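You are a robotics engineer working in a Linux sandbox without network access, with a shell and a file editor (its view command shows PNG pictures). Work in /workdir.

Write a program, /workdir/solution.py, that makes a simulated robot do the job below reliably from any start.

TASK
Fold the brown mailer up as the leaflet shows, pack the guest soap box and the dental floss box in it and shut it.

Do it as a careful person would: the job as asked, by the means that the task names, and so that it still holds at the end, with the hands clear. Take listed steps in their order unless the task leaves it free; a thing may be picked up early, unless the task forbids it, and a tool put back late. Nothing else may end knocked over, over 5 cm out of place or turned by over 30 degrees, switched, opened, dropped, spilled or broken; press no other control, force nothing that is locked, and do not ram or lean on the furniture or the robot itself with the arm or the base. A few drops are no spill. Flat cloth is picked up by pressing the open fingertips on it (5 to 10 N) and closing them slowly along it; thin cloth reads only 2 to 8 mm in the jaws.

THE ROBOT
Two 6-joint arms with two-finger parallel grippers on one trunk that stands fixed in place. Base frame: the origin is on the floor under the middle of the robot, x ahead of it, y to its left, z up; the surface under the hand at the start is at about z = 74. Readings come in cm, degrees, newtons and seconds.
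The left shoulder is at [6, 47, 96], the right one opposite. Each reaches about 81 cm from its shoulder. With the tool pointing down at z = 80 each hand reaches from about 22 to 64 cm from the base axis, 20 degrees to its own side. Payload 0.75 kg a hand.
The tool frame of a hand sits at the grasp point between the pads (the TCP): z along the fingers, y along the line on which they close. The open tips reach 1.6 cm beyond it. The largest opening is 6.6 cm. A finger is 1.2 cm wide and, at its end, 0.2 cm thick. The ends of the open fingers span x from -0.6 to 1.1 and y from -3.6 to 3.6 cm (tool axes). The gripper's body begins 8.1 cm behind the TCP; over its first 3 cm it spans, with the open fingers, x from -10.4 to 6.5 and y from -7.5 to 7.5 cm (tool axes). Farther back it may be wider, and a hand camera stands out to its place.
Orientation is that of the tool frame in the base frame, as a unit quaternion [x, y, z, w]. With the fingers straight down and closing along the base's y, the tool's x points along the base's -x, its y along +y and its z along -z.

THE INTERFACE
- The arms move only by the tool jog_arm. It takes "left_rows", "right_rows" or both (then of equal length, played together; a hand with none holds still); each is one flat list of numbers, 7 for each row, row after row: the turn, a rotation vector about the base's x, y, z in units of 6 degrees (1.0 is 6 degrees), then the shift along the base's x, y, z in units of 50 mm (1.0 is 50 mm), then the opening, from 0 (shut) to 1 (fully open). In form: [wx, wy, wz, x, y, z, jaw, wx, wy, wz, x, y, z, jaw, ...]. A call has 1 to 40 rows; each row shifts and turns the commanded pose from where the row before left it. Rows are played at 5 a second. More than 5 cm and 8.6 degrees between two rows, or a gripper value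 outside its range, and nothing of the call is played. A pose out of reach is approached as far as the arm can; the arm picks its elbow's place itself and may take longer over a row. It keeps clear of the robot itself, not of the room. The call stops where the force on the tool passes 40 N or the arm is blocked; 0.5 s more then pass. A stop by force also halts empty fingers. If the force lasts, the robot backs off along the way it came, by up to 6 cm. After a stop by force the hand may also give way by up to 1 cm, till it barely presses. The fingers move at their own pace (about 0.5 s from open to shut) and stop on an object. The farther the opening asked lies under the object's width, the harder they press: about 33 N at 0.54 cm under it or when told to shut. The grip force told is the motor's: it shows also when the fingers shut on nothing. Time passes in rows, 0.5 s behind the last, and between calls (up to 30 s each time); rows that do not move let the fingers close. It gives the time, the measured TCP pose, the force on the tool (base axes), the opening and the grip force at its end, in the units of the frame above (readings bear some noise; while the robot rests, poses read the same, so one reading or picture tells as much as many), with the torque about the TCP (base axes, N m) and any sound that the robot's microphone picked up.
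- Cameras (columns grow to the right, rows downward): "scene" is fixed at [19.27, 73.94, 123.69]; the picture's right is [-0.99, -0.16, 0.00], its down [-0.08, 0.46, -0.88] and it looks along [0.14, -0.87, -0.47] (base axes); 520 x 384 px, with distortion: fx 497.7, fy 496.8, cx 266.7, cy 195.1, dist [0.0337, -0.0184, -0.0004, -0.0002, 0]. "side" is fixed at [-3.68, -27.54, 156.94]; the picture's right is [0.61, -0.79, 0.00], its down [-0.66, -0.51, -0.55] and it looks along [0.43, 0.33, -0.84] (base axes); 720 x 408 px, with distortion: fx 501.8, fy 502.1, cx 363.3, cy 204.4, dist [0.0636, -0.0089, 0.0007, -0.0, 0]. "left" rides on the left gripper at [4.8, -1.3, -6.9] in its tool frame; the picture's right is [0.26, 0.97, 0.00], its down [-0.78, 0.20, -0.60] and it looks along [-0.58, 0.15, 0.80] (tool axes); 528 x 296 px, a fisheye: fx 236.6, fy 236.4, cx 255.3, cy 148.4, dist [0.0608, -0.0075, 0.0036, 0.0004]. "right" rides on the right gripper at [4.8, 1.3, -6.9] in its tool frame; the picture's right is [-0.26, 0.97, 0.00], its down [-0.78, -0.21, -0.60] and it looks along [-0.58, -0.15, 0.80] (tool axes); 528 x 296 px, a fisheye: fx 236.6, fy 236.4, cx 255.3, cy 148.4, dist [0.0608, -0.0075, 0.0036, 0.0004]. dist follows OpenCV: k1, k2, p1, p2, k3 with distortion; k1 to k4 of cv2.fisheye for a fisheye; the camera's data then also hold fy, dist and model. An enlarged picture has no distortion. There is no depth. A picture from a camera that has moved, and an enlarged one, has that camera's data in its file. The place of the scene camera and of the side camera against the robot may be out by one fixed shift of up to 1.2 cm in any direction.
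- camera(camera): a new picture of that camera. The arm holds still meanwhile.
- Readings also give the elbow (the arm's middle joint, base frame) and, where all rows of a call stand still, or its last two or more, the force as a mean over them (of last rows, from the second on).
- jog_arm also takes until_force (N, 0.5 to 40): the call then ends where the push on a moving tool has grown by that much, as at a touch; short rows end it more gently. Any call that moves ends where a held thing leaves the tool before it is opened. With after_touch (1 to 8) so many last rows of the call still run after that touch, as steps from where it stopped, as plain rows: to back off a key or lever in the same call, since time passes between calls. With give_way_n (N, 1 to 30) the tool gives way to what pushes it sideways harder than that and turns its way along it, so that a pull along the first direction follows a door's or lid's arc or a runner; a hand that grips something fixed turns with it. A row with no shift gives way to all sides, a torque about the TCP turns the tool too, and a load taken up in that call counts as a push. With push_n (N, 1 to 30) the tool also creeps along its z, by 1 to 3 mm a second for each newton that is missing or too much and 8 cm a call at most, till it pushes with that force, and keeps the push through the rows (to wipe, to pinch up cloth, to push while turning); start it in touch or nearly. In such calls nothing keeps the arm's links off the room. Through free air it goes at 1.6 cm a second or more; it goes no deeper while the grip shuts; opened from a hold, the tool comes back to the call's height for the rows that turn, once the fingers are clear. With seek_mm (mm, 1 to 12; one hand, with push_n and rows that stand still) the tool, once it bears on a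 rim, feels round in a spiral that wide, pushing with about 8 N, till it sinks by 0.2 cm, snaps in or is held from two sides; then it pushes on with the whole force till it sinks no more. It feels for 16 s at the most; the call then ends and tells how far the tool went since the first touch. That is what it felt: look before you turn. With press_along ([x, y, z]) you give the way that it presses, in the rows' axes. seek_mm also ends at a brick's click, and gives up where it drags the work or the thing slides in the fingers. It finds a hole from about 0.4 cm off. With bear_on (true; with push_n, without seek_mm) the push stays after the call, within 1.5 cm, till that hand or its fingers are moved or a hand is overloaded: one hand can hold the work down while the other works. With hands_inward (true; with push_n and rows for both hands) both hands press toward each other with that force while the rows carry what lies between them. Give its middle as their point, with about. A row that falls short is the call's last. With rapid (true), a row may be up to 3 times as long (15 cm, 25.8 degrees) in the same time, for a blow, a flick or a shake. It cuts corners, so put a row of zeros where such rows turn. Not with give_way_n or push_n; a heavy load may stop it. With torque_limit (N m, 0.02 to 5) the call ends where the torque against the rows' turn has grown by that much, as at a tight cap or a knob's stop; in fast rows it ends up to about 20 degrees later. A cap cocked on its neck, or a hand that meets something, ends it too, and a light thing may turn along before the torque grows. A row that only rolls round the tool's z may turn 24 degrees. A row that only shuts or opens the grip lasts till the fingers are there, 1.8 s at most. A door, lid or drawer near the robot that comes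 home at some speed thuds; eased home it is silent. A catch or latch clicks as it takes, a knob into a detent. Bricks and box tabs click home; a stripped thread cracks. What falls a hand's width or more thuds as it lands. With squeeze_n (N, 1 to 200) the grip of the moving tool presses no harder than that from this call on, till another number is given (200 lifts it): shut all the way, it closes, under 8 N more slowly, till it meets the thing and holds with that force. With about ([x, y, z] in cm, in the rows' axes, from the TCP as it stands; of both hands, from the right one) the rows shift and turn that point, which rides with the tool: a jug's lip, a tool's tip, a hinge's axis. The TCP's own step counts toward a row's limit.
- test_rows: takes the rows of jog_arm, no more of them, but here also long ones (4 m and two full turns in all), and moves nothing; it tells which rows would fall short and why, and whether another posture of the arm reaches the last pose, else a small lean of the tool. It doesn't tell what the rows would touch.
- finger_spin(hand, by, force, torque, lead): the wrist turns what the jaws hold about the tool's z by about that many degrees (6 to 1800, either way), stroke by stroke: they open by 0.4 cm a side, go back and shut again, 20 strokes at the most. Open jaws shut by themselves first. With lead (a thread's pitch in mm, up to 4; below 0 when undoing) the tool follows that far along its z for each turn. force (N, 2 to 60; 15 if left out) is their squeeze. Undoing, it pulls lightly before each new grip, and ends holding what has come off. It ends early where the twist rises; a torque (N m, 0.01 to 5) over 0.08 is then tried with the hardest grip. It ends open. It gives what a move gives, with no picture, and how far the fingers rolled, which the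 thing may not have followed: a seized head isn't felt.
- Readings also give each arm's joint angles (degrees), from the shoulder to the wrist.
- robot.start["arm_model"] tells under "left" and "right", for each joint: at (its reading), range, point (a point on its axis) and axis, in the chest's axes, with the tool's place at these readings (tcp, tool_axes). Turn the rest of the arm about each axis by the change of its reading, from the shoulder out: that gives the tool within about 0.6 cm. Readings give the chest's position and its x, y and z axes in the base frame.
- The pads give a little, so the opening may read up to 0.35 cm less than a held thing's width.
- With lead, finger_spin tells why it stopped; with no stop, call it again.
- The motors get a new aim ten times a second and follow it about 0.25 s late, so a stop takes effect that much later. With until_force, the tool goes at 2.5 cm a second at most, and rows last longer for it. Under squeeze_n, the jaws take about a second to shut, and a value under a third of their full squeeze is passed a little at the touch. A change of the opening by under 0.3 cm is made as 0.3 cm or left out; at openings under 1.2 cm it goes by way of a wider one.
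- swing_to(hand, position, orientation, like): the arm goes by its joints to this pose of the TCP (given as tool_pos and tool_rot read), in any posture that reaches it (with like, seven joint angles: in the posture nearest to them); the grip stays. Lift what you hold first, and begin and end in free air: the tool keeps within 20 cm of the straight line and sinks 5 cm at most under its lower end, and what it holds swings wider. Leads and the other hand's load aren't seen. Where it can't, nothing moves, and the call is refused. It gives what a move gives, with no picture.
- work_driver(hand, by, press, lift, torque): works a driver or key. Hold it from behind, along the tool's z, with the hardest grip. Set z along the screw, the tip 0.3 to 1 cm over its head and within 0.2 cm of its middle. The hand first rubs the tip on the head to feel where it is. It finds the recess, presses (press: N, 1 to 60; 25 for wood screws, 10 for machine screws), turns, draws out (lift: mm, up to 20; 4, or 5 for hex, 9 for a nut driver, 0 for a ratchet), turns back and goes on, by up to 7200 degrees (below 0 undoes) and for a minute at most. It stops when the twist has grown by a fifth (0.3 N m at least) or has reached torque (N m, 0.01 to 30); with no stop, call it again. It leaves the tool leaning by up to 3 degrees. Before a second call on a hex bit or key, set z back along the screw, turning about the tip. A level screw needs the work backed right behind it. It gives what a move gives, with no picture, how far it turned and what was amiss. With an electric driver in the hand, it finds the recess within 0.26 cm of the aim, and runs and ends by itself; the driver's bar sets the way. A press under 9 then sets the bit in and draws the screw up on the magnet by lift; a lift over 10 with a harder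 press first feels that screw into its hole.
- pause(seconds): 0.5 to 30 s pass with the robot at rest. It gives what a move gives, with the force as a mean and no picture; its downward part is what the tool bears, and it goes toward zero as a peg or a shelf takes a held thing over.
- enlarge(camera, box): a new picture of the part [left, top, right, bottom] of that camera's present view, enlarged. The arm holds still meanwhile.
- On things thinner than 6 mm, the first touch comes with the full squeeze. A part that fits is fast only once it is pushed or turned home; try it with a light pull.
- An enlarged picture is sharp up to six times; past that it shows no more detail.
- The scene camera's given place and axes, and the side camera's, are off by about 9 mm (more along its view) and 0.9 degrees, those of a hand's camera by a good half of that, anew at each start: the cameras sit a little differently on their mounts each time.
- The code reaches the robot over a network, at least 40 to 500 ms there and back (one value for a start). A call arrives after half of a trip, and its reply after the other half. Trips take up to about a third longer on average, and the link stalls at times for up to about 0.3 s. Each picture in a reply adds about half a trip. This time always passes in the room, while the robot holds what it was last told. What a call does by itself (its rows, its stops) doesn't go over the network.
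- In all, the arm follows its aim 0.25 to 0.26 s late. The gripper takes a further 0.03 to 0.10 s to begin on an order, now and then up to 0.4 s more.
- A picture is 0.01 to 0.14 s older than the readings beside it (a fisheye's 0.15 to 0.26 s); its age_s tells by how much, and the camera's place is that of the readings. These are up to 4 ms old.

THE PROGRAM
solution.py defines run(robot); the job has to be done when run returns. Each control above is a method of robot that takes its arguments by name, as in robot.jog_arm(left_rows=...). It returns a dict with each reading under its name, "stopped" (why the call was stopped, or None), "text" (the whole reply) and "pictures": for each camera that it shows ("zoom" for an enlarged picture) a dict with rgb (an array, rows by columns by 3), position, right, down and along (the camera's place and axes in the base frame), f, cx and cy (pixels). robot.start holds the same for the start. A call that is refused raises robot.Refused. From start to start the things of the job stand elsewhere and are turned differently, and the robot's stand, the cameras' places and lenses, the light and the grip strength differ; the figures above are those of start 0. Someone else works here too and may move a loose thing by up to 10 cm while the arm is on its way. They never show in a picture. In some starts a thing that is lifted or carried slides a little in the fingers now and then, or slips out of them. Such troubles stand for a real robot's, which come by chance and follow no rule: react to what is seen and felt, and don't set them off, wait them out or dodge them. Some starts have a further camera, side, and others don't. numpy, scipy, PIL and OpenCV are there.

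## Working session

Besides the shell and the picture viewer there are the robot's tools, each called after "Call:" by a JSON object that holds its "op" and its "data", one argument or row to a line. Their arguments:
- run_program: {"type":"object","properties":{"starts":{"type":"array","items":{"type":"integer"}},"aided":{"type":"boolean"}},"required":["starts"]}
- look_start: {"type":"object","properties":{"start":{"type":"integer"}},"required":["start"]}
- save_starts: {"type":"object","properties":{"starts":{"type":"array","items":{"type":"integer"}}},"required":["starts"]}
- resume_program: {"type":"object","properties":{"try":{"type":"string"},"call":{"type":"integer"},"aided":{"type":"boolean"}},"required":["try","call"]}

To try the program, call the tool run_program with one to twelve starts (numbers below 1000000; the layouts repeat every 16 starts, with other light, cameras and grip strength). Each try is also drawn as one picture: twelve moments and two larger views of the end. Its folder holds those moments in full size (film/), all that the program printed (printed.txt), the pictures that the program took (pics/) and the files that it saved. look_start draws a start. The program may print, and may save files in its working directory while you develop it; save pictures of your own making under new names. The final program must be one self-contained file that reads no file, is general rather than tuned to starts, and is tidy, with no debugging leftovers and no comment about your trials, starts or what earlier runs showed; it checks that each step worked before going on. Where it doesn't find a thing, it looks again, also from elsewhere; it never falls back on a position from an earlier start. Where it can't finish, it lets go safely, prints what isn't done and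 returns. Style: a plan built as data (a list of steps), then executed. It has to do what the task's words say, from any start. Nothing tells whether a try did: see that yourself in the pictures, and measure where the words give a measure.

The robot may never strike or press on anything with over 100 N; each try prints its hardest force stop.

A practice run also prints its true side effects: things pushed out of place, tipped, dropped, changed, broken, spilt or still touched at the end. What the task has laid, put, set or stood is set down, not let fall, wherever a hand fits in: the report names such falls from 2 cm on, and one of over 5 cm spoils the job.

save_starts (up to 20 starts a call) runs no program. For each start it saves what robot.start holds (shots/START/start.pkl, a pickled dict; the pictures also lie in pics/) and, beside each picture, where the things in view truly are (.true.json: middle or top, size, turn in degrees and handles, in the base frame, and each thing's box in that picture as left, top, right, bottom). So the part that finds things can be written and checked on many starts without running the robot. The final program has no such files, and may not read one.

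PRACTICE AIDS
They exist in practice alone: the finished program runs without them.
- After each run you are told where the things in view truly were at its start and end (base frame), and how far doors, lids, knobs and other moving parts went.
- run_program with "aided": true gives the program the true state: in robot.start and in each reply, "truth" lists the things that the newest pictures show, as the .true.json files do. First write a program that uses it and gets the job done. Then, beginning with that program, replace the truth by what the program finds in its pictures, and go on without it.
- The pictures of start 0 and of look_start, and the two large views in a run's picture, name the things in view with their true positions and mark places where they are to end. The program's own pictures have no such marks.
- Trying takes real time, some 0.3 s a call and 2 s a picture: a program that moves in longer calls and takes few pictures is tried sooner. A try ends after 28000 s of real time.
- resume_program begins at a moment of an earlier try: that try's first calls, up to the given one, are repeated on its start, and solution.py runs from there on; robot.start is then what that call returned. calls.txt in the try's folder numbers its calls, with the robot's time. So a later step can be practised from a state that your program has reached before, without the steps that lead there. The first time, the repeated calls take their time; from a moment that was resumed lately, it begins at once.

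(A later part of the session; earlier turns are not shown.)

```bash
cd /workdir && wc -l src/*.py && grep -n "^def \|^class \|^    def " src/d_steps.py
```

```text
  241 src/a_model.py
  324 src/b_motion.py
  412 src/c_vision.py
  822 src/d_steps.py
 1799 total
5:def pointing(heading, dip, roll=0, lean=0):
13:def slide_in(start, distance):
28:class Job:
29:    def __init__(self, robot):
42:    def attempt(self, step):
49:    def guarded(self, step, method, *arguments):
58:    def aim(self, hand, point, axes, opening, finger=0, force=(0, 0, 0), mailer=None, **more):
66:    def seen_by(self, hand, panel, u, v, z, mailer=None):
71:    def obstacles(self):
76:    def travel(self, paths):
79:    def follow(self, hand, path, settle_at=None, **options):
90:    def together(self, path_of, settle_at, hands=SIDE):
98:    def peer(self, hand, place, axes, distance):
103:    def sight(self, hand, axes, target, distance, mailer=None):
108:    def views_from(self, axes, target, distance, mailer=None):
113:    def lookout(self):
116:    def stand_by(self, *hands):
119:    def look(self, unsure=()):
141:    def over(self, hand, place):
146:    def survey(self):
169:    def room_at(self, points):
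172:    def best_place(self, liked, length):
182:    def hold(self, hand, how, *where):
194:    def let_go(self):
202:    def back_off(self):
217:    def pin(self, hand, place, posture, opening=0, force=19):
223:    def clamp(self, hand, mailer=None):
235:    def work_place(self):
238:    def line_up(self):
269:    def nearer_hand(self, place):
272:    def find(self, name):
293:    def slide_good(self, good, goal):
304:    def set_aside(self, name):
317:    def grip_on(self, hand, good):
329:    def pack(self, name):
344:    def lies_well(self, good):
348:    def pick(self, hand, name):
367:    def check_grip(self, hand, good):
371:    def carry(self, hand, good, goal):
399:    def flick(self, hand, edge, heading, length, angle=50, push=14):
420:    def flick_ear(self, hand, wall):
426:    def raise_wall(self, wall):
462:    def fold_ear(self, hand, wall):
481:    def flick_side(self, hand):
486:    def raise_side(self, hand):
500:    def over_side(self, hand, v, z, dip=90, lean=26, opening=0, finger=-1, **more):
505:    def roll_side(self, hand):
548:    def latch_side(self, hand, stood):
559:    def fold_tuck(self):
576:    def bend_wings(self):
599:    def press_flaps(self, flaps, hinge, span, dip, most, rest):
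625:    def press_tuck(self):
629:    def press_wings(self):
634:    def steady(self, hand):
641:    def hand_for_lid(self):
647:    def lower_lid(self):
661:    def shut_lid(self):
693:    def is_surveyed(self):
696:    def is_within(self, place):
699:    def is_by_the_lid(self, place):
702:    def is_aside(self, name):
710:    def is_cleared(self, name):
713:    def is_lined_up(self):
720:    def is_flicked(self, hand, wall):
723:    def is_lifted(self, wall):
726:    def is_upright(self, wall):
729:    def is_turned_in(self, hand, wall):
732:    def is_curled(self, hand):
735:    def is_rolled(self, hand):
738:    def is_tray(self):
741:    def is_packed(self, name):
744:    def is_folded(self, degrees, *creases):
747:    def is_square(self, *wings):
750:    def is_shut(self):
754:def panel_points(outline, gap=1.5):
772:def make_plan():
801:def work(job, plan):
814:def run(robot):
```

```bash
cd /workdir && cat src/a_model.py
```

```text
"""Folds a roll-end mailer, packs two small boxes in it and shuts it.

Lengths are in cm. The mailer's frame has its origin on the table under the middle of
the bottom panel, u (first axis) toward the lid, v (second axis) to the left, z up.
"""
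import re
from collections import Counter, namedtuple
from contextlib import suppress
from functools import partial

import cv2
import numpy as np
from scipy.optimize import minimize
from scipy.spatial.transform import Rotation

SIDE = {'left': 1, 'right': -1}
OTHER = {'left': 'right', 'right': 'left'}
TABLE = 74.0
UP = np.array([0., 0., 1.])


class Failed(Exception):
    """A step could not be done."""


# ---------------------------------------------------------------- geometry

def vec(*values):
    return np.array(values, float)


def unit(v):
    return np.asarray(v, float) / np.linalg.norm(v)


def sin(degrees):
    return np.sin(np.radians(degrees))


def cos(degrees):
    return np.cos(np.radians(degrees))


def wrap(degrees, period=360):
    return (degrees + period / 2) % period - period / 2


def turn(axis, degrees):
    """Rotation matrix about a unit axis."""
    x, y, z = axis
    k = np.array([[0, -z, y], [z, 0, -x], [-y, x, 0]], float)
    return np.eye(3) + sin(degrees) * k + (1 - cos(degrees)) * k @ k


def rot_y(degrees):
    c, s = cos(degrees), sin(degrees)
    return np.array([[c, 0, s], [0, 1, 0], [-s, 0, c]])


def rot_z(degrees):
    c, s = cos(degrees), sin(degrees)
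    return np.array([[c, -s, 0], [s, c, 0], [0, 0, 1]])


def to_rotvec(matrix):
    return Rotation.from_matrix(matrix).as_rotvec(degrees=True)


def from_rotvec(degrees):
    return Rotation.from_rotvec(degrees, degrees=True).as_matrix()


# ---------------------------------------------------------------- the arm and its hand

UPPER_ARM, ELBOW_BEND, FOREARM, WRIST_TO_TCP = 30.585, 11.23, 30.0, 19.97
LONGEST_REACH = 59.6
JOINT_LOW = vec(-172, -102, 4, -172, -103, -172)
JOINT_HIGH = vec(172, 68, 176, 172, 124, 172)
FULL_OPEN = 6.6
TIP = vec(0.33, 0, 1.6)


def shoulder(hand):
    return vec(6, 47 * SIDE[hand], 96)


def forward(hand, q):
    """TCP position and axes, and each joint's axis and place, at joint angles q."""
    s, base = -SIDE[hand], shoulder(hand)
    waist = rot_z(s * q[0])
    elbow = base + waist @ rot_y(q[1] + ELBOW_BEND)[:, 2] * UPPER_ARM
    fore = waist @ rot_y(q[1] + q[2])
    wrist = elbow + fore[:, 2] * FOREARM
    rolled = fore @ rot_z(s * q[3])
    tool = rolled @ rot_y(q[4]) @ rot_z(s * q[5])
    axes = np.array([s * UP, waist[:, 1], waist[:, 1], s * fore[:, 2], rolled[:, 1], s * tool[:, 2]])
    return wrist + tool[:, 2] * WRIST_TO_TCP, tool, axes, np.array([base, base, elbow, wrist, wrist, wrist])


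def inverse(hand, position, tool):
    """The two sets of joint angles for a TCP pose, and by how much it is out of reach."""
    s = -SIDE[hand]
    d = position - tool[:, 2] * WRIST_TO_TCP - shoulder(hand)
    distance = np.linalg.norm(d)
    reach = min(distance, LONGEST_REACH)
    heading = np.degrees(np.arctan2(d[1], d[0]))
    lean = np.degrees(np.arccos(d[2] / distance))
    upper = lean - np.degrees(np.arccos((UPPER_ARM ** 2 + reach ** 2 - FOREARM ** 2) / (2 * UPPER_ARM * reach)))
    fore = lean + np.degrees(np.arccos((FOREARM ** 2 + reach ** 2 - UPPER_ARM ** 2) / (2 * FOREARM * reach)))
    w = (rot_z(heading) @ rot_y(fore)).T @ tool
    arm = [s * heading, upper - ELBOW_BEND, fore - upper + ELBOW_BEND]
    sets = [np.r_[arm, np.degrees([s * np.arctan2(g * w[1, 2], g * w[0, 2]), g * np.arccos(np.clip(w[2, 2], -1, 1)),
                                   s * np.arctan2(g * w[2, 1], -g * w[2, 0])])] for g in (1, -1)]
    return sets, distance - reach


def corners(xs, ys, zs):
    return np.array([(x, y, z) for x in xs for y in ys for z in zs], float)


def hand_parts(hand, opening):
    """Convex parts of a hand in its tool frame: two fingers, then the body."""
    w = opening / 2
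    finger = np.vstack([corners((-0.2, 0.85), (w, w + 0.17), (1.6,)), corners((-0.9, 1.3), (w,), (-1.0,)),
                        corners((-2.9, 2.7), (w + 0.5, w + 2.9), (-4.8,)),
                        corners((-2.1, 2.1), (w + 0.5, w + 2.9), (-8.0,))])
    lens = -1.4 * SIDE[hand]
    return [finger, finger * (1, -1, 1),
            corners((-2.3, 1.8), (-7.5, 7.5), (-10.4, -8.05)),
            corners((1.8, 6.6), (lens - 1.2, lens + 1.2), (-9.6, -7.1)),
            corners((-12, -3.8), (-2.2, 2.2), (-13.5, -9.8)),
            corners((-4, 3.1), (-2.4, 2.4), (-17, -8.1))]


# ---------------------------------------------------------------- the mailer

CARD = 0.3
HALF_DEPTH, HALF_WIDTH = 5.15, 8.82
EAR_HINGE, WING_HINGE, INNER_HINGE = 8.49, 7.68, 15.31
LID_HINGE, TUCK_HINGE = 10.95, 20.88


def blank_panels():
    """Each panel's parent, hinge and outline as it lies in the flat blank."""
    def mirrored(half):
        return half + [(u, -v) for u, v in half[::-1]]

    table = [('bottom', None, (0, 0), (1, 0), mirrored([(-5.15, 8.82), (5.15, 8.82)])),
             ('front', 'bottom', (-5.15, 0), (-1, 0), mirrored([(-10.9, 8.49), (-5.15, 8.49)])),
             ('back', 'bottom', (5.15, 0), (1, 0), mirrored([(5.15, 8.49), (10.95, 8.49)])),
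             ('lid', 'back', (10.95, 0), (1, 0), mirrored([(10.95, 7.68), (20.88, 7.68)])),
             ('tuck', 'lid', (20.88, 0), (1, 0),
              mirrored([(20.88, 7.24), (23.8, 7.24), (24.93, 6.94), (25.75, 6.1), (26.04, 5.0)]))]
    ear = [(5.47, 8.49), (5.47, 12.8), (5.88, 13.2), (9.17, 13.2), (10.62, 10.8), (10.78, 8.49)]
    wing = [(11.28, 7.68), (11.38, 8.55), (11.72, 9.35), (12.3, 10.18), (13.15, 11.0), (14.2, 11.8),
            (15.45, 12.58), (18.55, 12.58), (20.27, 7.68)]
    outer = [(-5.15, 8.82), (-5.29, 9.4), (-5.29, 14.63), (5.29, 14.63), (5.29, 9.4), (5.15, 8.82)]
    for side, s in SIDE.items():
        for name, parent, outline in [
                ('back ear', 'back', ear), ('front ear', 'front', [(-u, v) for u, v in ear]),
                ('wing', 'lid', wing), ('outer', 'bottom', outer),
                ('top', side + ' outer', [(-4.9, 14.63), (-4.9, 15.31), (4.9, 15.31), (4.9, 14.63)]),
                ('inner', side + ' top', [(-4.9, 15.31), (-4.57, 20.85), (4.57, 20.85), (4.9, 15.31)])]:
            table.append((f'{side} {name}', parent, (0, s * outline[0][1]), (0, s), [(u, s * v) for u, v in outline]))
    panels = {}
    for name, parent, pivot, outward, outline in table:
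        outline = np.array(outline, float)
        if cv2.contourArea(outline.astype(np.float32), oriented=True) < 0:
            outline = outline[::-1]
        panels[name] = dict(parent=parent, pivot=vec(*pivot, CARD / 2), axis=vec(outward[1], -outward[0], 0),
                            outline=outline)
    return panels


PANELS = blank_panels()
CREASES = list(PANELS)[1:]


class Mailer:
    """Where the mailer lies and how far each crease is folded: x, y, heading, then the creases."""

    def __init__(self, x, y, heading):
        self.state = np.r_[x, y, heading, np.zeros(len(CREASES))]

    def __getitem__(self, crease):
        return self.state[3 + CREASES.index(crease)]

    def __setitem__(self, crease, degrees):
        self.state[3 + CREASES.index(crease)] = degrees

    def copy(self):
        twin = Mailer(0, 0, 0)
        twin.state = self.state.copy()
        return twin

    def but(self, folds):
        twin = self.copy()
        for crease, degrees in folds.items():
            twin[crease] = degrees
        return twin

    @property
    def axes(self):
        return rot_z(self.state[2])

    def at(self, u, v, z):
        """A point of the mailer's frame in the base frame."""
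        return vec(*self.state[:2], TABLE) + self.axes @ vec(u, v, z)

    def local(self, point):
        return (point - self.at(0, 0, 0)) @ self.axes

    def frames(self):
        """For each panel, the rotation and shift that take its flat points to where they are."""
        frames = {'bottom': (self.axes, self.at(0, 0, 0))}
        for name, degrees in zip(CREASES, self.state[3:]):
            panel = PANELS[name]
            axes, shift = frames[panel['parent']]
            own = axes @ turn(panel['axis'], degrees)
            frames[name] = (own, shift + (axes - own) @ panel['pivot'])
        return frames

    def point(self, panel, u, v, z=CARD / 2):
        """Where a point of the flat blank is now."""
        axes, shift = self.frames()[panel]
        return axes @ vec(u, v, z) + shift


# ---------------------------------------------------------------- the goods

GOODS = {'guest soap box': vec(6.8, 4.4, 1.8), 'dental floss box': vec(5.2, 4.0, 1.7)}


class Good:
    """One of the small boxes: the middle of its underside, and the heading of its long side."""

    def __init__(self, name, place, heading):
        self.name, self.size, self.place, self.heading = name, GOODS[name], vec(*place), heading

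    def corners(self):
        return (corners((-0.5, 0.5), (-0.5, 0.5), (0, 1)) * self.size) @ rot_z(self.heading).T + self.place
```

```bash
cd /workdir && sed -n 1,400p src/d_steps.py
```

```text
# ---------------------------------------------------------------- the steps

def pointing(heading, dip, roll=0, lean=0):
    """Tool axes in the mailer's frame, as for the left hand.

    heading 0 points to the lid and 90 inward, dip 90 is straight down; roll 0 has the hand camera
    underneath; lean then tips the whole hand toward the robot."""
    return rot_y(-lean) @ rot_z(-heading) @ rot_y(90 + dip) @ rot_z(roll)


def slide_in(start, distance):
    """A fingertip is set on the table and moved ahead just above it."""
    ahead = unit(start.axes[:, 2] * (1, 1, 0))
    start = start.but(point=(*start.point[:2], TABLE + 0.15))
    return [start.moved(3 * UP), start.moved(0.9 * UP), start.but(rows=3),
            start.moved(distance * ahead + 0.45 * UP, pace=0.7)]


WALLS = {'back': 1, 'front': -1}
ROLL = ('outer', 'top', 'inner')
INSIDE_PIN = ('pin', (0.3, 2.5), (90, 70, 60, 12))
PACKING = pointing(0, 70, 180)
ELBOW_ROOM = 30.5           # the hands work low over the table this far to either side of the mailer


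class Job:
    def __init__(self, robot):
        self.robot = robot
        self.arms = Arms(robot)
        self.eyes = Eyes(robot, self.arms)
        self.mailer = Mailer(34, 0, 0)
        self.seen = False           # whether nothing has touched the mailer since the last look
        self.room = None
        self.places = {}
        self.goods = {}
        self.packed = {}            # for each packed good, how far to the left it lies
        self.holds = {}
        self.secured = Counter()    # for each side, how sure it is that its tab is home

    def attempt(self, step):
        """Does a step, then looks at the mailer."""
        self.guarded(step, *step.act)
        self.seen = False
        for _ in range(2 * self.is_surveyed()):
            self.guarded(step, Job.look, step.moves)

    def guarded(self, step, method, *arguments):
        try:
            method(self, *arguments)
        except (Failed, self.robot.Refused) as trouble:
            print(f'Trouble with "{step.words}": {trouble}')
            self.back_off()

    # -------- helpers

    def aim(self, hand, point, axes, opening, finger=0, force=(0, 0, 0), mailer=None, **more):
        """A pose given in the mailer's frame as for the left hand, mirrored for the right one."""
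        mailer = mailer or self.mailer
        s, frame = SIDE[hand], mailer.axes
        mirror = np.diag([1, s, 1])
        return Aim(mailer.at(*mirror @ point), frame @ mirror @ axes @ mirror, opening, s * finger,
                   frame @ mirror @ force, **more)

    def seen_by(self, hand, panel, u, v, z, mailer=None):
        """Where a point of the flat blank is in the mailer's frame, both mirrored for the right hand."""
        s, mailer = SIDE[hand], mailer or self.mailer
        return mailer.local(mailer.point(panel, u, s * v, z)) * (1, s, 1)

    def obstacles(self):
        frames = self.mailer.frames()
        points = np.vstack([PANEL_POINTS[name] @ axes.T + shift for name, (axes, shift) in frames.items()])
        return np.c_[points, np.full(len(points), 0.3)]

    def travel(self, paths):
        self.arms.travel(paths, self.obstacles())

    def follow(self, hand, path, settle_at=None, **options):
        """Travels to the path's first pose and goes through the others."""
        self.travel({hand: path})
        if settle_at is not None:
            if settle_at:
                self.arms.stroke({hand: path[1:settle_at + 1]})
            self.arms.settle(hand)
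        rest = path[(settle_at or 0) + 1:]
        if rest:
            self.arms.stroke({hand: rest}, **options)

    def together(self, path_of, settle_at, hands=SIDE):
        paths = {hand: path_of(hand) for hand in hands}
        self.travel(paths)
        if settle_at:
            self.arms.stroke({hand: path[1:settle_at + 1] for hand, path in paths.items()})
        self.arms.settle(*hands)
        self.arms.stroke({hand: path[settle_at + 1:] for hand, path in paths.items()})

    def peer(self, hand, place, axes, distance):
        """The pose from which a hand's camera sees a place over its fingertips."""
        camera = place - axes @ (CLEAR_SIGHT * (1, SIDE[hand], 1)) * distance
        return Aim(camera + axes @ (TIP - (4.8, -1.3 * SIDE[hand], -6.9)), axes, FULL_OPEN)

    def sight(self, hand, axes, target, distance, mailer=None):
        """The same for a place and axes given in the mailer's frame."""
        aim = self.aim(hand, target, axes, 0, mailer=mailer)
        return self.peer(hand, aim.point, aim.axes, distance)

    def views_from(self, axes, target, distance, mailer=None):
        self.travel({hand: [self.sight(hand, axes, target, distance, mailer)] for hand in SIDE if hand not in self.holds})
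        self.arms.wait(0.5)
        return [self.eyes.view(hand) for hand in SIDE]

    def lookout(self):
        return (pointing(80, 48), (2, 2, 7), 29) if self.is_tray() else (pointing(85, 68), (0, 7, 2), 27)

    def stand_by(self, *hands):
        self.travel({hand: [self.sight(hand, *self.lookout())] for hand in hands})

    def look(self, unsure=()):
        """Finds the mailer and its folds anew, if need be from higher up."""
        if self.seen:
            return
        hidden = [crease for crease in CREASES if not carried_by('lid', crease)
                  and (self.is_tray() or crease.split()[0] in self.holds)]
        if self.is_tray():
            self.mailer = self.mailer.but({crease: 89 for crease in hidden})
        for lookout in (self.lookout(), (pointing(90, 84), (0, 0, 0), 40), (pointing(70, 77), (0, 0, 0), 36)):
            x, y, heading = self.mailer.state[:3]
            views = self.views_from(*lookout, Mailer(np.clip(x, 30, 46), np.clip(y, -8, 8), np.clip(heading, -10, 10)))
            mailer, share = self.eyes.track(views, self.mailer, unsure, set(hidden) - set(WALLS))
            if share > 0.42:
                moved = np.linalg.norm(mailer.at(0, 0, 0) - self.mailer.at(0, 0, 0))
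                self.mailer, self.seen = mailer, True
                if self.holds and moved > 2.5:
                    raise Failed('the mailer has slipped from under the hand')
                return
            if self.holds:
                raise Failed('the mailer is not where it is held')
        raise Failed('the mailer is not to be seen')

    def over(self, hand, place):
        """Tool axes that suit a place on the table: straight down when near, leaning when far."""
        x, y, _ = place - shoulder(hand)
        return pointing(-np.degrees(np.arctan2(y, x)), np.interp(np.hypot(x, y), (35, 60), (90, 62)))

    def survey(self):
        """Finds the flat mailer, tunes arms and cameras on it, and chooses where on the table to work."""
        views = [self.eyes.view(hand) for hand in SIDE]
        views += self.views_from(pointing(50, 90), (4, 27, 0), 38) + self.views_from(pointing(90, 89), (2, 5, 0), 38)
        mailer, match = search_blank(views[2:] + [View(self.robot.camera(camera='scene')['pictures']['scene'])])
        if match < 0.3:
            self.mailer = Mailer(self.mailer.state[0] + 5, 0, 0)
            raise Failed('the flat mailer is not to be seen')
        x, y, _ = mailer.at(4, 0, 0)
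        self.mailer, middle = mailer, Mailer(np.clip(x, 34, 42), np.clip(y, -7, 7), 0)
        for axes, target, distance in [(pointing(90, 72, 65), (-3, 6, 0), 21), (pointing(90, 80), (0, 8, 0), 19),
                                       (pointing(100, 55, -20), (2, 0, 5), 22), (pointing(100, 50, -90), (9, 5, 0), 22),
                                       (pointing(90, 75, -70), (5, 7, 0), 22), (pointing(30, 75, -50), (4, 12, 0), 22)]:
            views += self.views_from(axes, target, distance, middle)
        self.mailer, share = self.eyes.calibrate(views, mailer)
        if share < SURE_SHARE:
            self.mailer = Mailer(34, 0, 0)
            raise Failed('the pictures of the mailer do not agree')
        found = {name: search_good(views[:6], name) for name in GOODS}
        self.goods = {name: Good(name, place, None) for name, place in found.items() if place is not None}
        self.room = room_on_table(views[:6], self.mailer, self.goods.values())
        self.places = {'blank': self.best_place(33, 26.5), 'box': self.best_place(41, 12)}

    def room_at(self, points):
        return sample(self.room, points[..., 1::-1] - GRID[0, 0, 1::-1])

    def best_place(self, liked, length):
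        """Where the mailer has room on the table and both hands reach it well."""
        needed = [(u, s * v, 0) for s in (1, -1) for u, v in
                  [(-9, 16), (-4, 20), (-1, 23), (9, 16), (0.7 * length, 12.6), (length, 6), (length, 0)]]
        places = corners(np.arange(30, 45), np.arange(-6, 7), (0,))
        room = self.room_at(places[:, None] + needed)
        return places[np.argmin(np.abs(places - (liked, 0, 0)) @ (1, 1.2, 0) + 4 * np.maximum(2 - room, 0).max(1))]

    # -------- holding the mailer

    def hold(self, hand, how, *where):
        """Has one hand hold the mailer, and the other look at it."""
        if self.holds != {hand: (how, where)}:
            self.let_go()
            self.stand_by(OTHER[hand])
            self.holds, self.seen = {hand: (how, where)}, False
            self.follow(hand, getattr(self, how)(hand, *where), 1)
            excess = self.arms[hand].force[2] - 25
            if excess > 0:
                self.arms.stroke({hand: [self.arms[hand].aim.but(force=self.arms[hand].aim.force + excess * UP, rows=1)]})
        self.look()

    def let_go(self):
        holds, self.holds = self.holds, {}
        for hand, (how, _) in holds.items():
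            free = self.arms[hand].aim.but(force=(0, 0, 0), rows=3)
            free = free.but(opening=3) if how == 'clamp' else free.moved(0.8 * UP)
            self.seen = False
            self.arms.stroke({hand: [free, free.backed(6, pace=3, rows=1).moved(2 * UP)]})

    def back_off(self):
        """Sets down what is carried, and frees both hands from whatever they were doing."""
        self.holds, self.seen = {}, False
        for hand in SIDE:
            arm = self.arms[hand]
            if arm.squeeze == GENTLE_SQUEEZE and arm.width > 1:
                with suppress(Failed, self.robot.Refused):
                    self.arms.stroke({hand: [arm.pose().but(point=(*arm.pose().point[:2], TABLE + 1), opening=0)]},
                                     until_force=12)
            arm.squeeze = FULL_SQUEEZE
            free = arm.pose().moved(0.4 * UP, opening=min(arm.width + 2, FULL_OPEN), rows=4)
            if free.point[2] < TABLE + 24:
                with suppress(Failed, self.robot.Refused):
                    self.arms.stroke({hand: [free, free.backed(6, rows=1).moved(2 * UP)]})

    def pin(self, hand, place, posture, opening=0, force=19):
        """Presses the card down with both fingertips; place is that of the one nearer the lid."""
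        axes = pointing(*posture)
        on = self.aim(hand, (*place, CARD + 0.5 * abs(axes[2, 0])), axes, opening, 1).by_finger(0)
        return [on.backed(4).moved(3 * UP), on.moved(0.8 * UP), on.but(force=-force * UP, rows=4)]

    def clamp(self, hand, mailer=None):
        """Grips the front wall, stands it upright and presses it down."""
        shape = (mailer or self.mailer).copy()

        def at(angle, opening, **more):
            shape['front'] = angle
            point = self.seen_by(hand, 'front', -HALF_DEPTH - 3.8, 2.6, CARD / 2, shape)
            return self.aim(hand, point, pointing(90, 54, 180, 90 - angle), opening, mailer=shape, **more)

        now, upright = self.mailer['front'], 90 if any(map(self.is_rolled, SIDE)) else 86.5
        return [at(now, 3).backed(6), at(now, 3), at(now, 0, rows=3), at(upright, 0, force=-10 * UP, rows=3)]

    def work_place(self):
        return self.places['blank' if self.mailer['back'] < 60 else 'box']

    def line_up(self):
        """Slides the mailer to where it is worked on, with its lid away from the robot."""
        self.let_go()
        self.look()
        standing = max(self.mailer[hand + ' outer'] for hand in SIDE) > 20
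        if standing:
            self.hold(self.nearer_hand(self.mailer.at(0, 0, 0)), 'clamp')
        stages = [self.mailer.copy() for _ in range(6)]
        for stage, part in zip(stages, np.linspace(0, 1, 6)):
            stage.state[:3] += part * (self.work_place() - stage.state[:3])
        if standing:
            self.arms.stroke({hand: [self.clamp(hand, stage)[-1].but(force=(0, 0, 0)) for stage in stages]
                              for hand in self.holds})
            self.mailer = stages[-1]
            self.let_go()
            return
        turned = self.mailer.state[2]
        spread = rot_z(-turned / 2)[:, 1] * np.interp(abs(turned), (10, 25), (11.5, 8))

        def slide(hand):
            path = [Aim(stage.at(*vec(2, 0, CARD + 0.2) + SIDE[hand] * spread), pointing(95 * SIDE[hand], 62), 0,
                        force=-5 * UP, pace=1, rows=2) for stage in stages]
            path[1:] = [b.but(force=b.force + 3 * unit(b.point - a.point + 1e-9)) for a, b in zip(path, path[1:])]
            return [path[0].moved(lift * UP, force=(0, 0, 0)) for lift in (3, 0.8)] + path + [path[-1].but(force=-5 * UP)] \
                + [path[-1].moved(lift * UP, force=(0, 0, 0), pace=3) for lift in (0.8, 4)]

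        self.together(slide, 1)
        self.mailer = stages[-1]

    # -------- the goods

    def nearer_hand(self, place):
        return 'left' if place[1] > 0 else 'right'

    def find(self, name):
        """Looks for a good where it was last seen, then in the mailer, then all over the table."""
        last = [self.goods.pop(name).place] if name in self.goods else []
        places = last + [self.mailer.at(0, 0, 0)] + list(corners((36, 54), (22, -22, 42, -42), (TABLE,)))
        for place in places:
            hand = self.nearer_hand(place)
            if self.is_tray() and self.is_within(place):
                self.travel({hand: [self.aim(hand, (-0.5, 0, 12), PACKING, FULL_OPEN)]})
                guesses = [self.mailer.at(0.4, v, CARD) for v in (2.7, -2.7)]
            else:
                self.travel({hand: [self.peer(hand, place, self.over(hand, place), 36 if self.is_by_the_lid(place) else 24)]})
                guesses = [None]
            self.arms.wait(0.5)
            for guess in guesses:
                good = self.eyes.spot(hand, name, guess)
                if good:
                    self.goods[name] = good
                    return good
            self.stand_by(hand)
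        raise Failed(f'the {name} is not to be seen')

    def slide_good(self, good, goal):
        """Draws a good along with the fingertips on its top."""
        hand = self.nearer_hand(good.place)
        leaning = self.is_by_the_lid(good.place) and good.place[0] > 35
        start, end = (Aim(place + (good.size[2] + 0.1) * UP, self.mailer.axes @ PACKING if leaning else self.over(hand, place),
                          1.5, force=-4 * UP, rows=3) for place in (good.place, goal))
        self.follow(hand, [start.backed(0).moved(lift * UP) for lift in (7, 0.8)]
                    + [start, end.but(force=end.force + 2 * unit(goal - good.place)), end]
                    + [end.backed(0).moved(lift * UP, pace=3, rows=2) for lift in (0.8, 7)], 1)
        good.place = goal

    def set_aside(self, name):
        """Slides a good to the nearest place that is out of the hands' way and easy to pick it from."""
        self.let_go()
        good = self.find(name)
        if not self.is_aside(name):
            hand, y = self.nearer_hand(good.place), GRID[..., 1]
            aside = np.min([SIDE[hand] * (y - place[1]) for place in self.places.values()], 0)
            lacking = np.max([ELBOW_ROOM + 3 - aside, 5.5 - self.room, 35 - GRID[..., 0], 0 * y,
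                              np.linalg.norm((GRID - shoulder(hand))[..., :2], axis=2) - 52], 0)
            cost = np.linalg.norm(GRID - good.place, axis=2) + 8 * lacking
            self.slide_good(good, GRID[np.unravel_index(cost.argmin(), cost.shape)])
            self.find(name)

    def grip_on(self, hand, good):
        """The better of the two grips across a good with the lean that the hand needs in the mailer."""
        arm, options = self.arms[hand], []
        for heading in (good.heading, good.heading + 180):
            grip = Aim(good.place + 0.75 * UP, rot_z(heading) @ PACKING, FULL_OPEN)
            q = arm.posture([grip])
            body = arm.balls(q, FULL_OPEN)[:6]
            gap = min(clearance(body, self.obstacles()), self.room_at(body).min() * 0.3 + 1)
            options.append((1000 * arm.strain([grip, grip.moved(7 * UP)], q) + 30 * max(1 - gap, 0)
                            + 2 * max(58 - q[2], 0) + 0.1 * abs(q[5]), heading, grip))
        return min(options)[2]

    def pack(self, name):
        self.let_go()
        self.look()
        good = self.find(name)
        hand = self.nearer_hand(good.place)
        goal = self.mailer.at(0.5, 2.8 * (-np.sign(sum(self.packed.values())) or SIDE[hand]), CARD)
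        if not self.is_within(good.place):
            if not self.is_aside(name):
                self.set_aside(name)
            self.carry(hand, self.pick(hand, name), goal)
        elif not self.lies_well(good):
            self.slide_good(good, goal)
        if self.lies_well(self.find(name)):
            self.packed[name] = self.mailer.local(self.goods[name].place)[1]

    def lies_well(self, good):
        """Whether a good lies in the mailer, clear of where the wings and the tuck flap come down."""
        return bool(np.all(np.abs(self.mailer.local(good.corners())[:, :2] - (0.7, 0)) < (4.7, 6.9)))

    def pick(self, hand, name):
        """Comes down on a good, looking again on the way, and grips it gently."""
        arm, good = self.arms[hand], self.goods[name]
        grip = self.grip_on(hand, good)
        self.travel({hand: [grip.moved(7 * UP), grip]})
        for height in (3, 0):
            self.arms.wait(0.5)
            again = self.eyes.spot(hand, name, good.place)
            if not again or np.linalg.norm(again.place - good.place) > 1.5 or abs(wrap(again.heading - good.heading, 180)) > 15:
                raise Failed(f'the {name} is not where it was')
            grip = grip.moved(again.place - good.place, axes=rot_z(wrap(again.heading - good.heading, 180)) @ grip.axes)
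            good = self.goods[name] = again
            self.arms.stroke({hand: [grip.moved(height * UP)]})
            self.arms.settle(hand)
        arm.squeeze = GENTLE_SQUEEZE
        self.arms.stroke({hand: [grip.but(opening=0), grip.but(opening=0, rows=5)]})
        self.check_grip(hand, good)
        return good

    def check_grip(self, hand, good):
        if abs(self.arms[hand].width - good.size[1] + 0.1) > 0.55:
            raise Failed(f'the {good.name} is not between the fingers')

    def carry(self, hand, good, goal):
        """Carries a good low over the table, lifts it over the side wall and sets it down inside."""
        arm, grip = self.arms[hand], self.arms[hand].aim
        held = grip.moved(1.2 * UP, rows=2)
        square, beside, above = (self.aim(hand, point, PACKING, 0, pace=2.5)
                                 for point in ((-2, 29, 2), (-1, 16.5, 2), (-1, 15.5, 8)))
        twist = to_rotvec(square.axes @ grip.axes.T)[2]
        ways = [[held.toward(square, part).but(axes=rot_z(part * degrees) @ held.axes) for part in np.linspace(0, 1, 7)]
                for degrees in (twist, twist - 360 * np.sign(twist))]
        self.arms.stroke({hand: min(ways, key=lambda way: arm.strain(way, arm.wanted)) + [beside]})
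        good.place = vec(*beside.point[:2], TABLE)
        self.check_grip(hand, good)
        self.arms.wait(0.5)
        tips = arm.pose().point
        seen = self.eyes.spot(hand, good.name, tips - 0.75 * UP)
        slid = np.clip((seen.place - tips) @ self.mailer.axes[:, 0], -0.6, 2.5) if seen else 0
        down = Aim(goal + 0.7 * UP - slid * self.mailer.axes[:, 0], above.axes, 0, pace=1.8)
        self.seen = False
        self.arms.stroke({hand: [above, down.moved(7 * UP, pace=2.5), down.moved(2.2 * UP)]})
        good.place = goal
        self.arms.settle(hand)
        self.arms.stroke({hand: [down.but(rows=3), down.but(force=-2 * UP, rows=2)]})
        arm.squeeze = FULL_SQUEEZE
        free = down.but(opening=good.size[1] + 0.9)
        self.arms.stroke({hand: [free, free.but(rows=3), free.moved(2 * UP), self.aim(hand, (-0.5, 1, 12), PACKING, free.opening)]})

    # -------- folding

    def flick(self, hand, edge, heading, length, angle=50, push=14):
        """Lifts a flap off the table by a fingertip pushed on its edge, and lets it spring back part way."""
```

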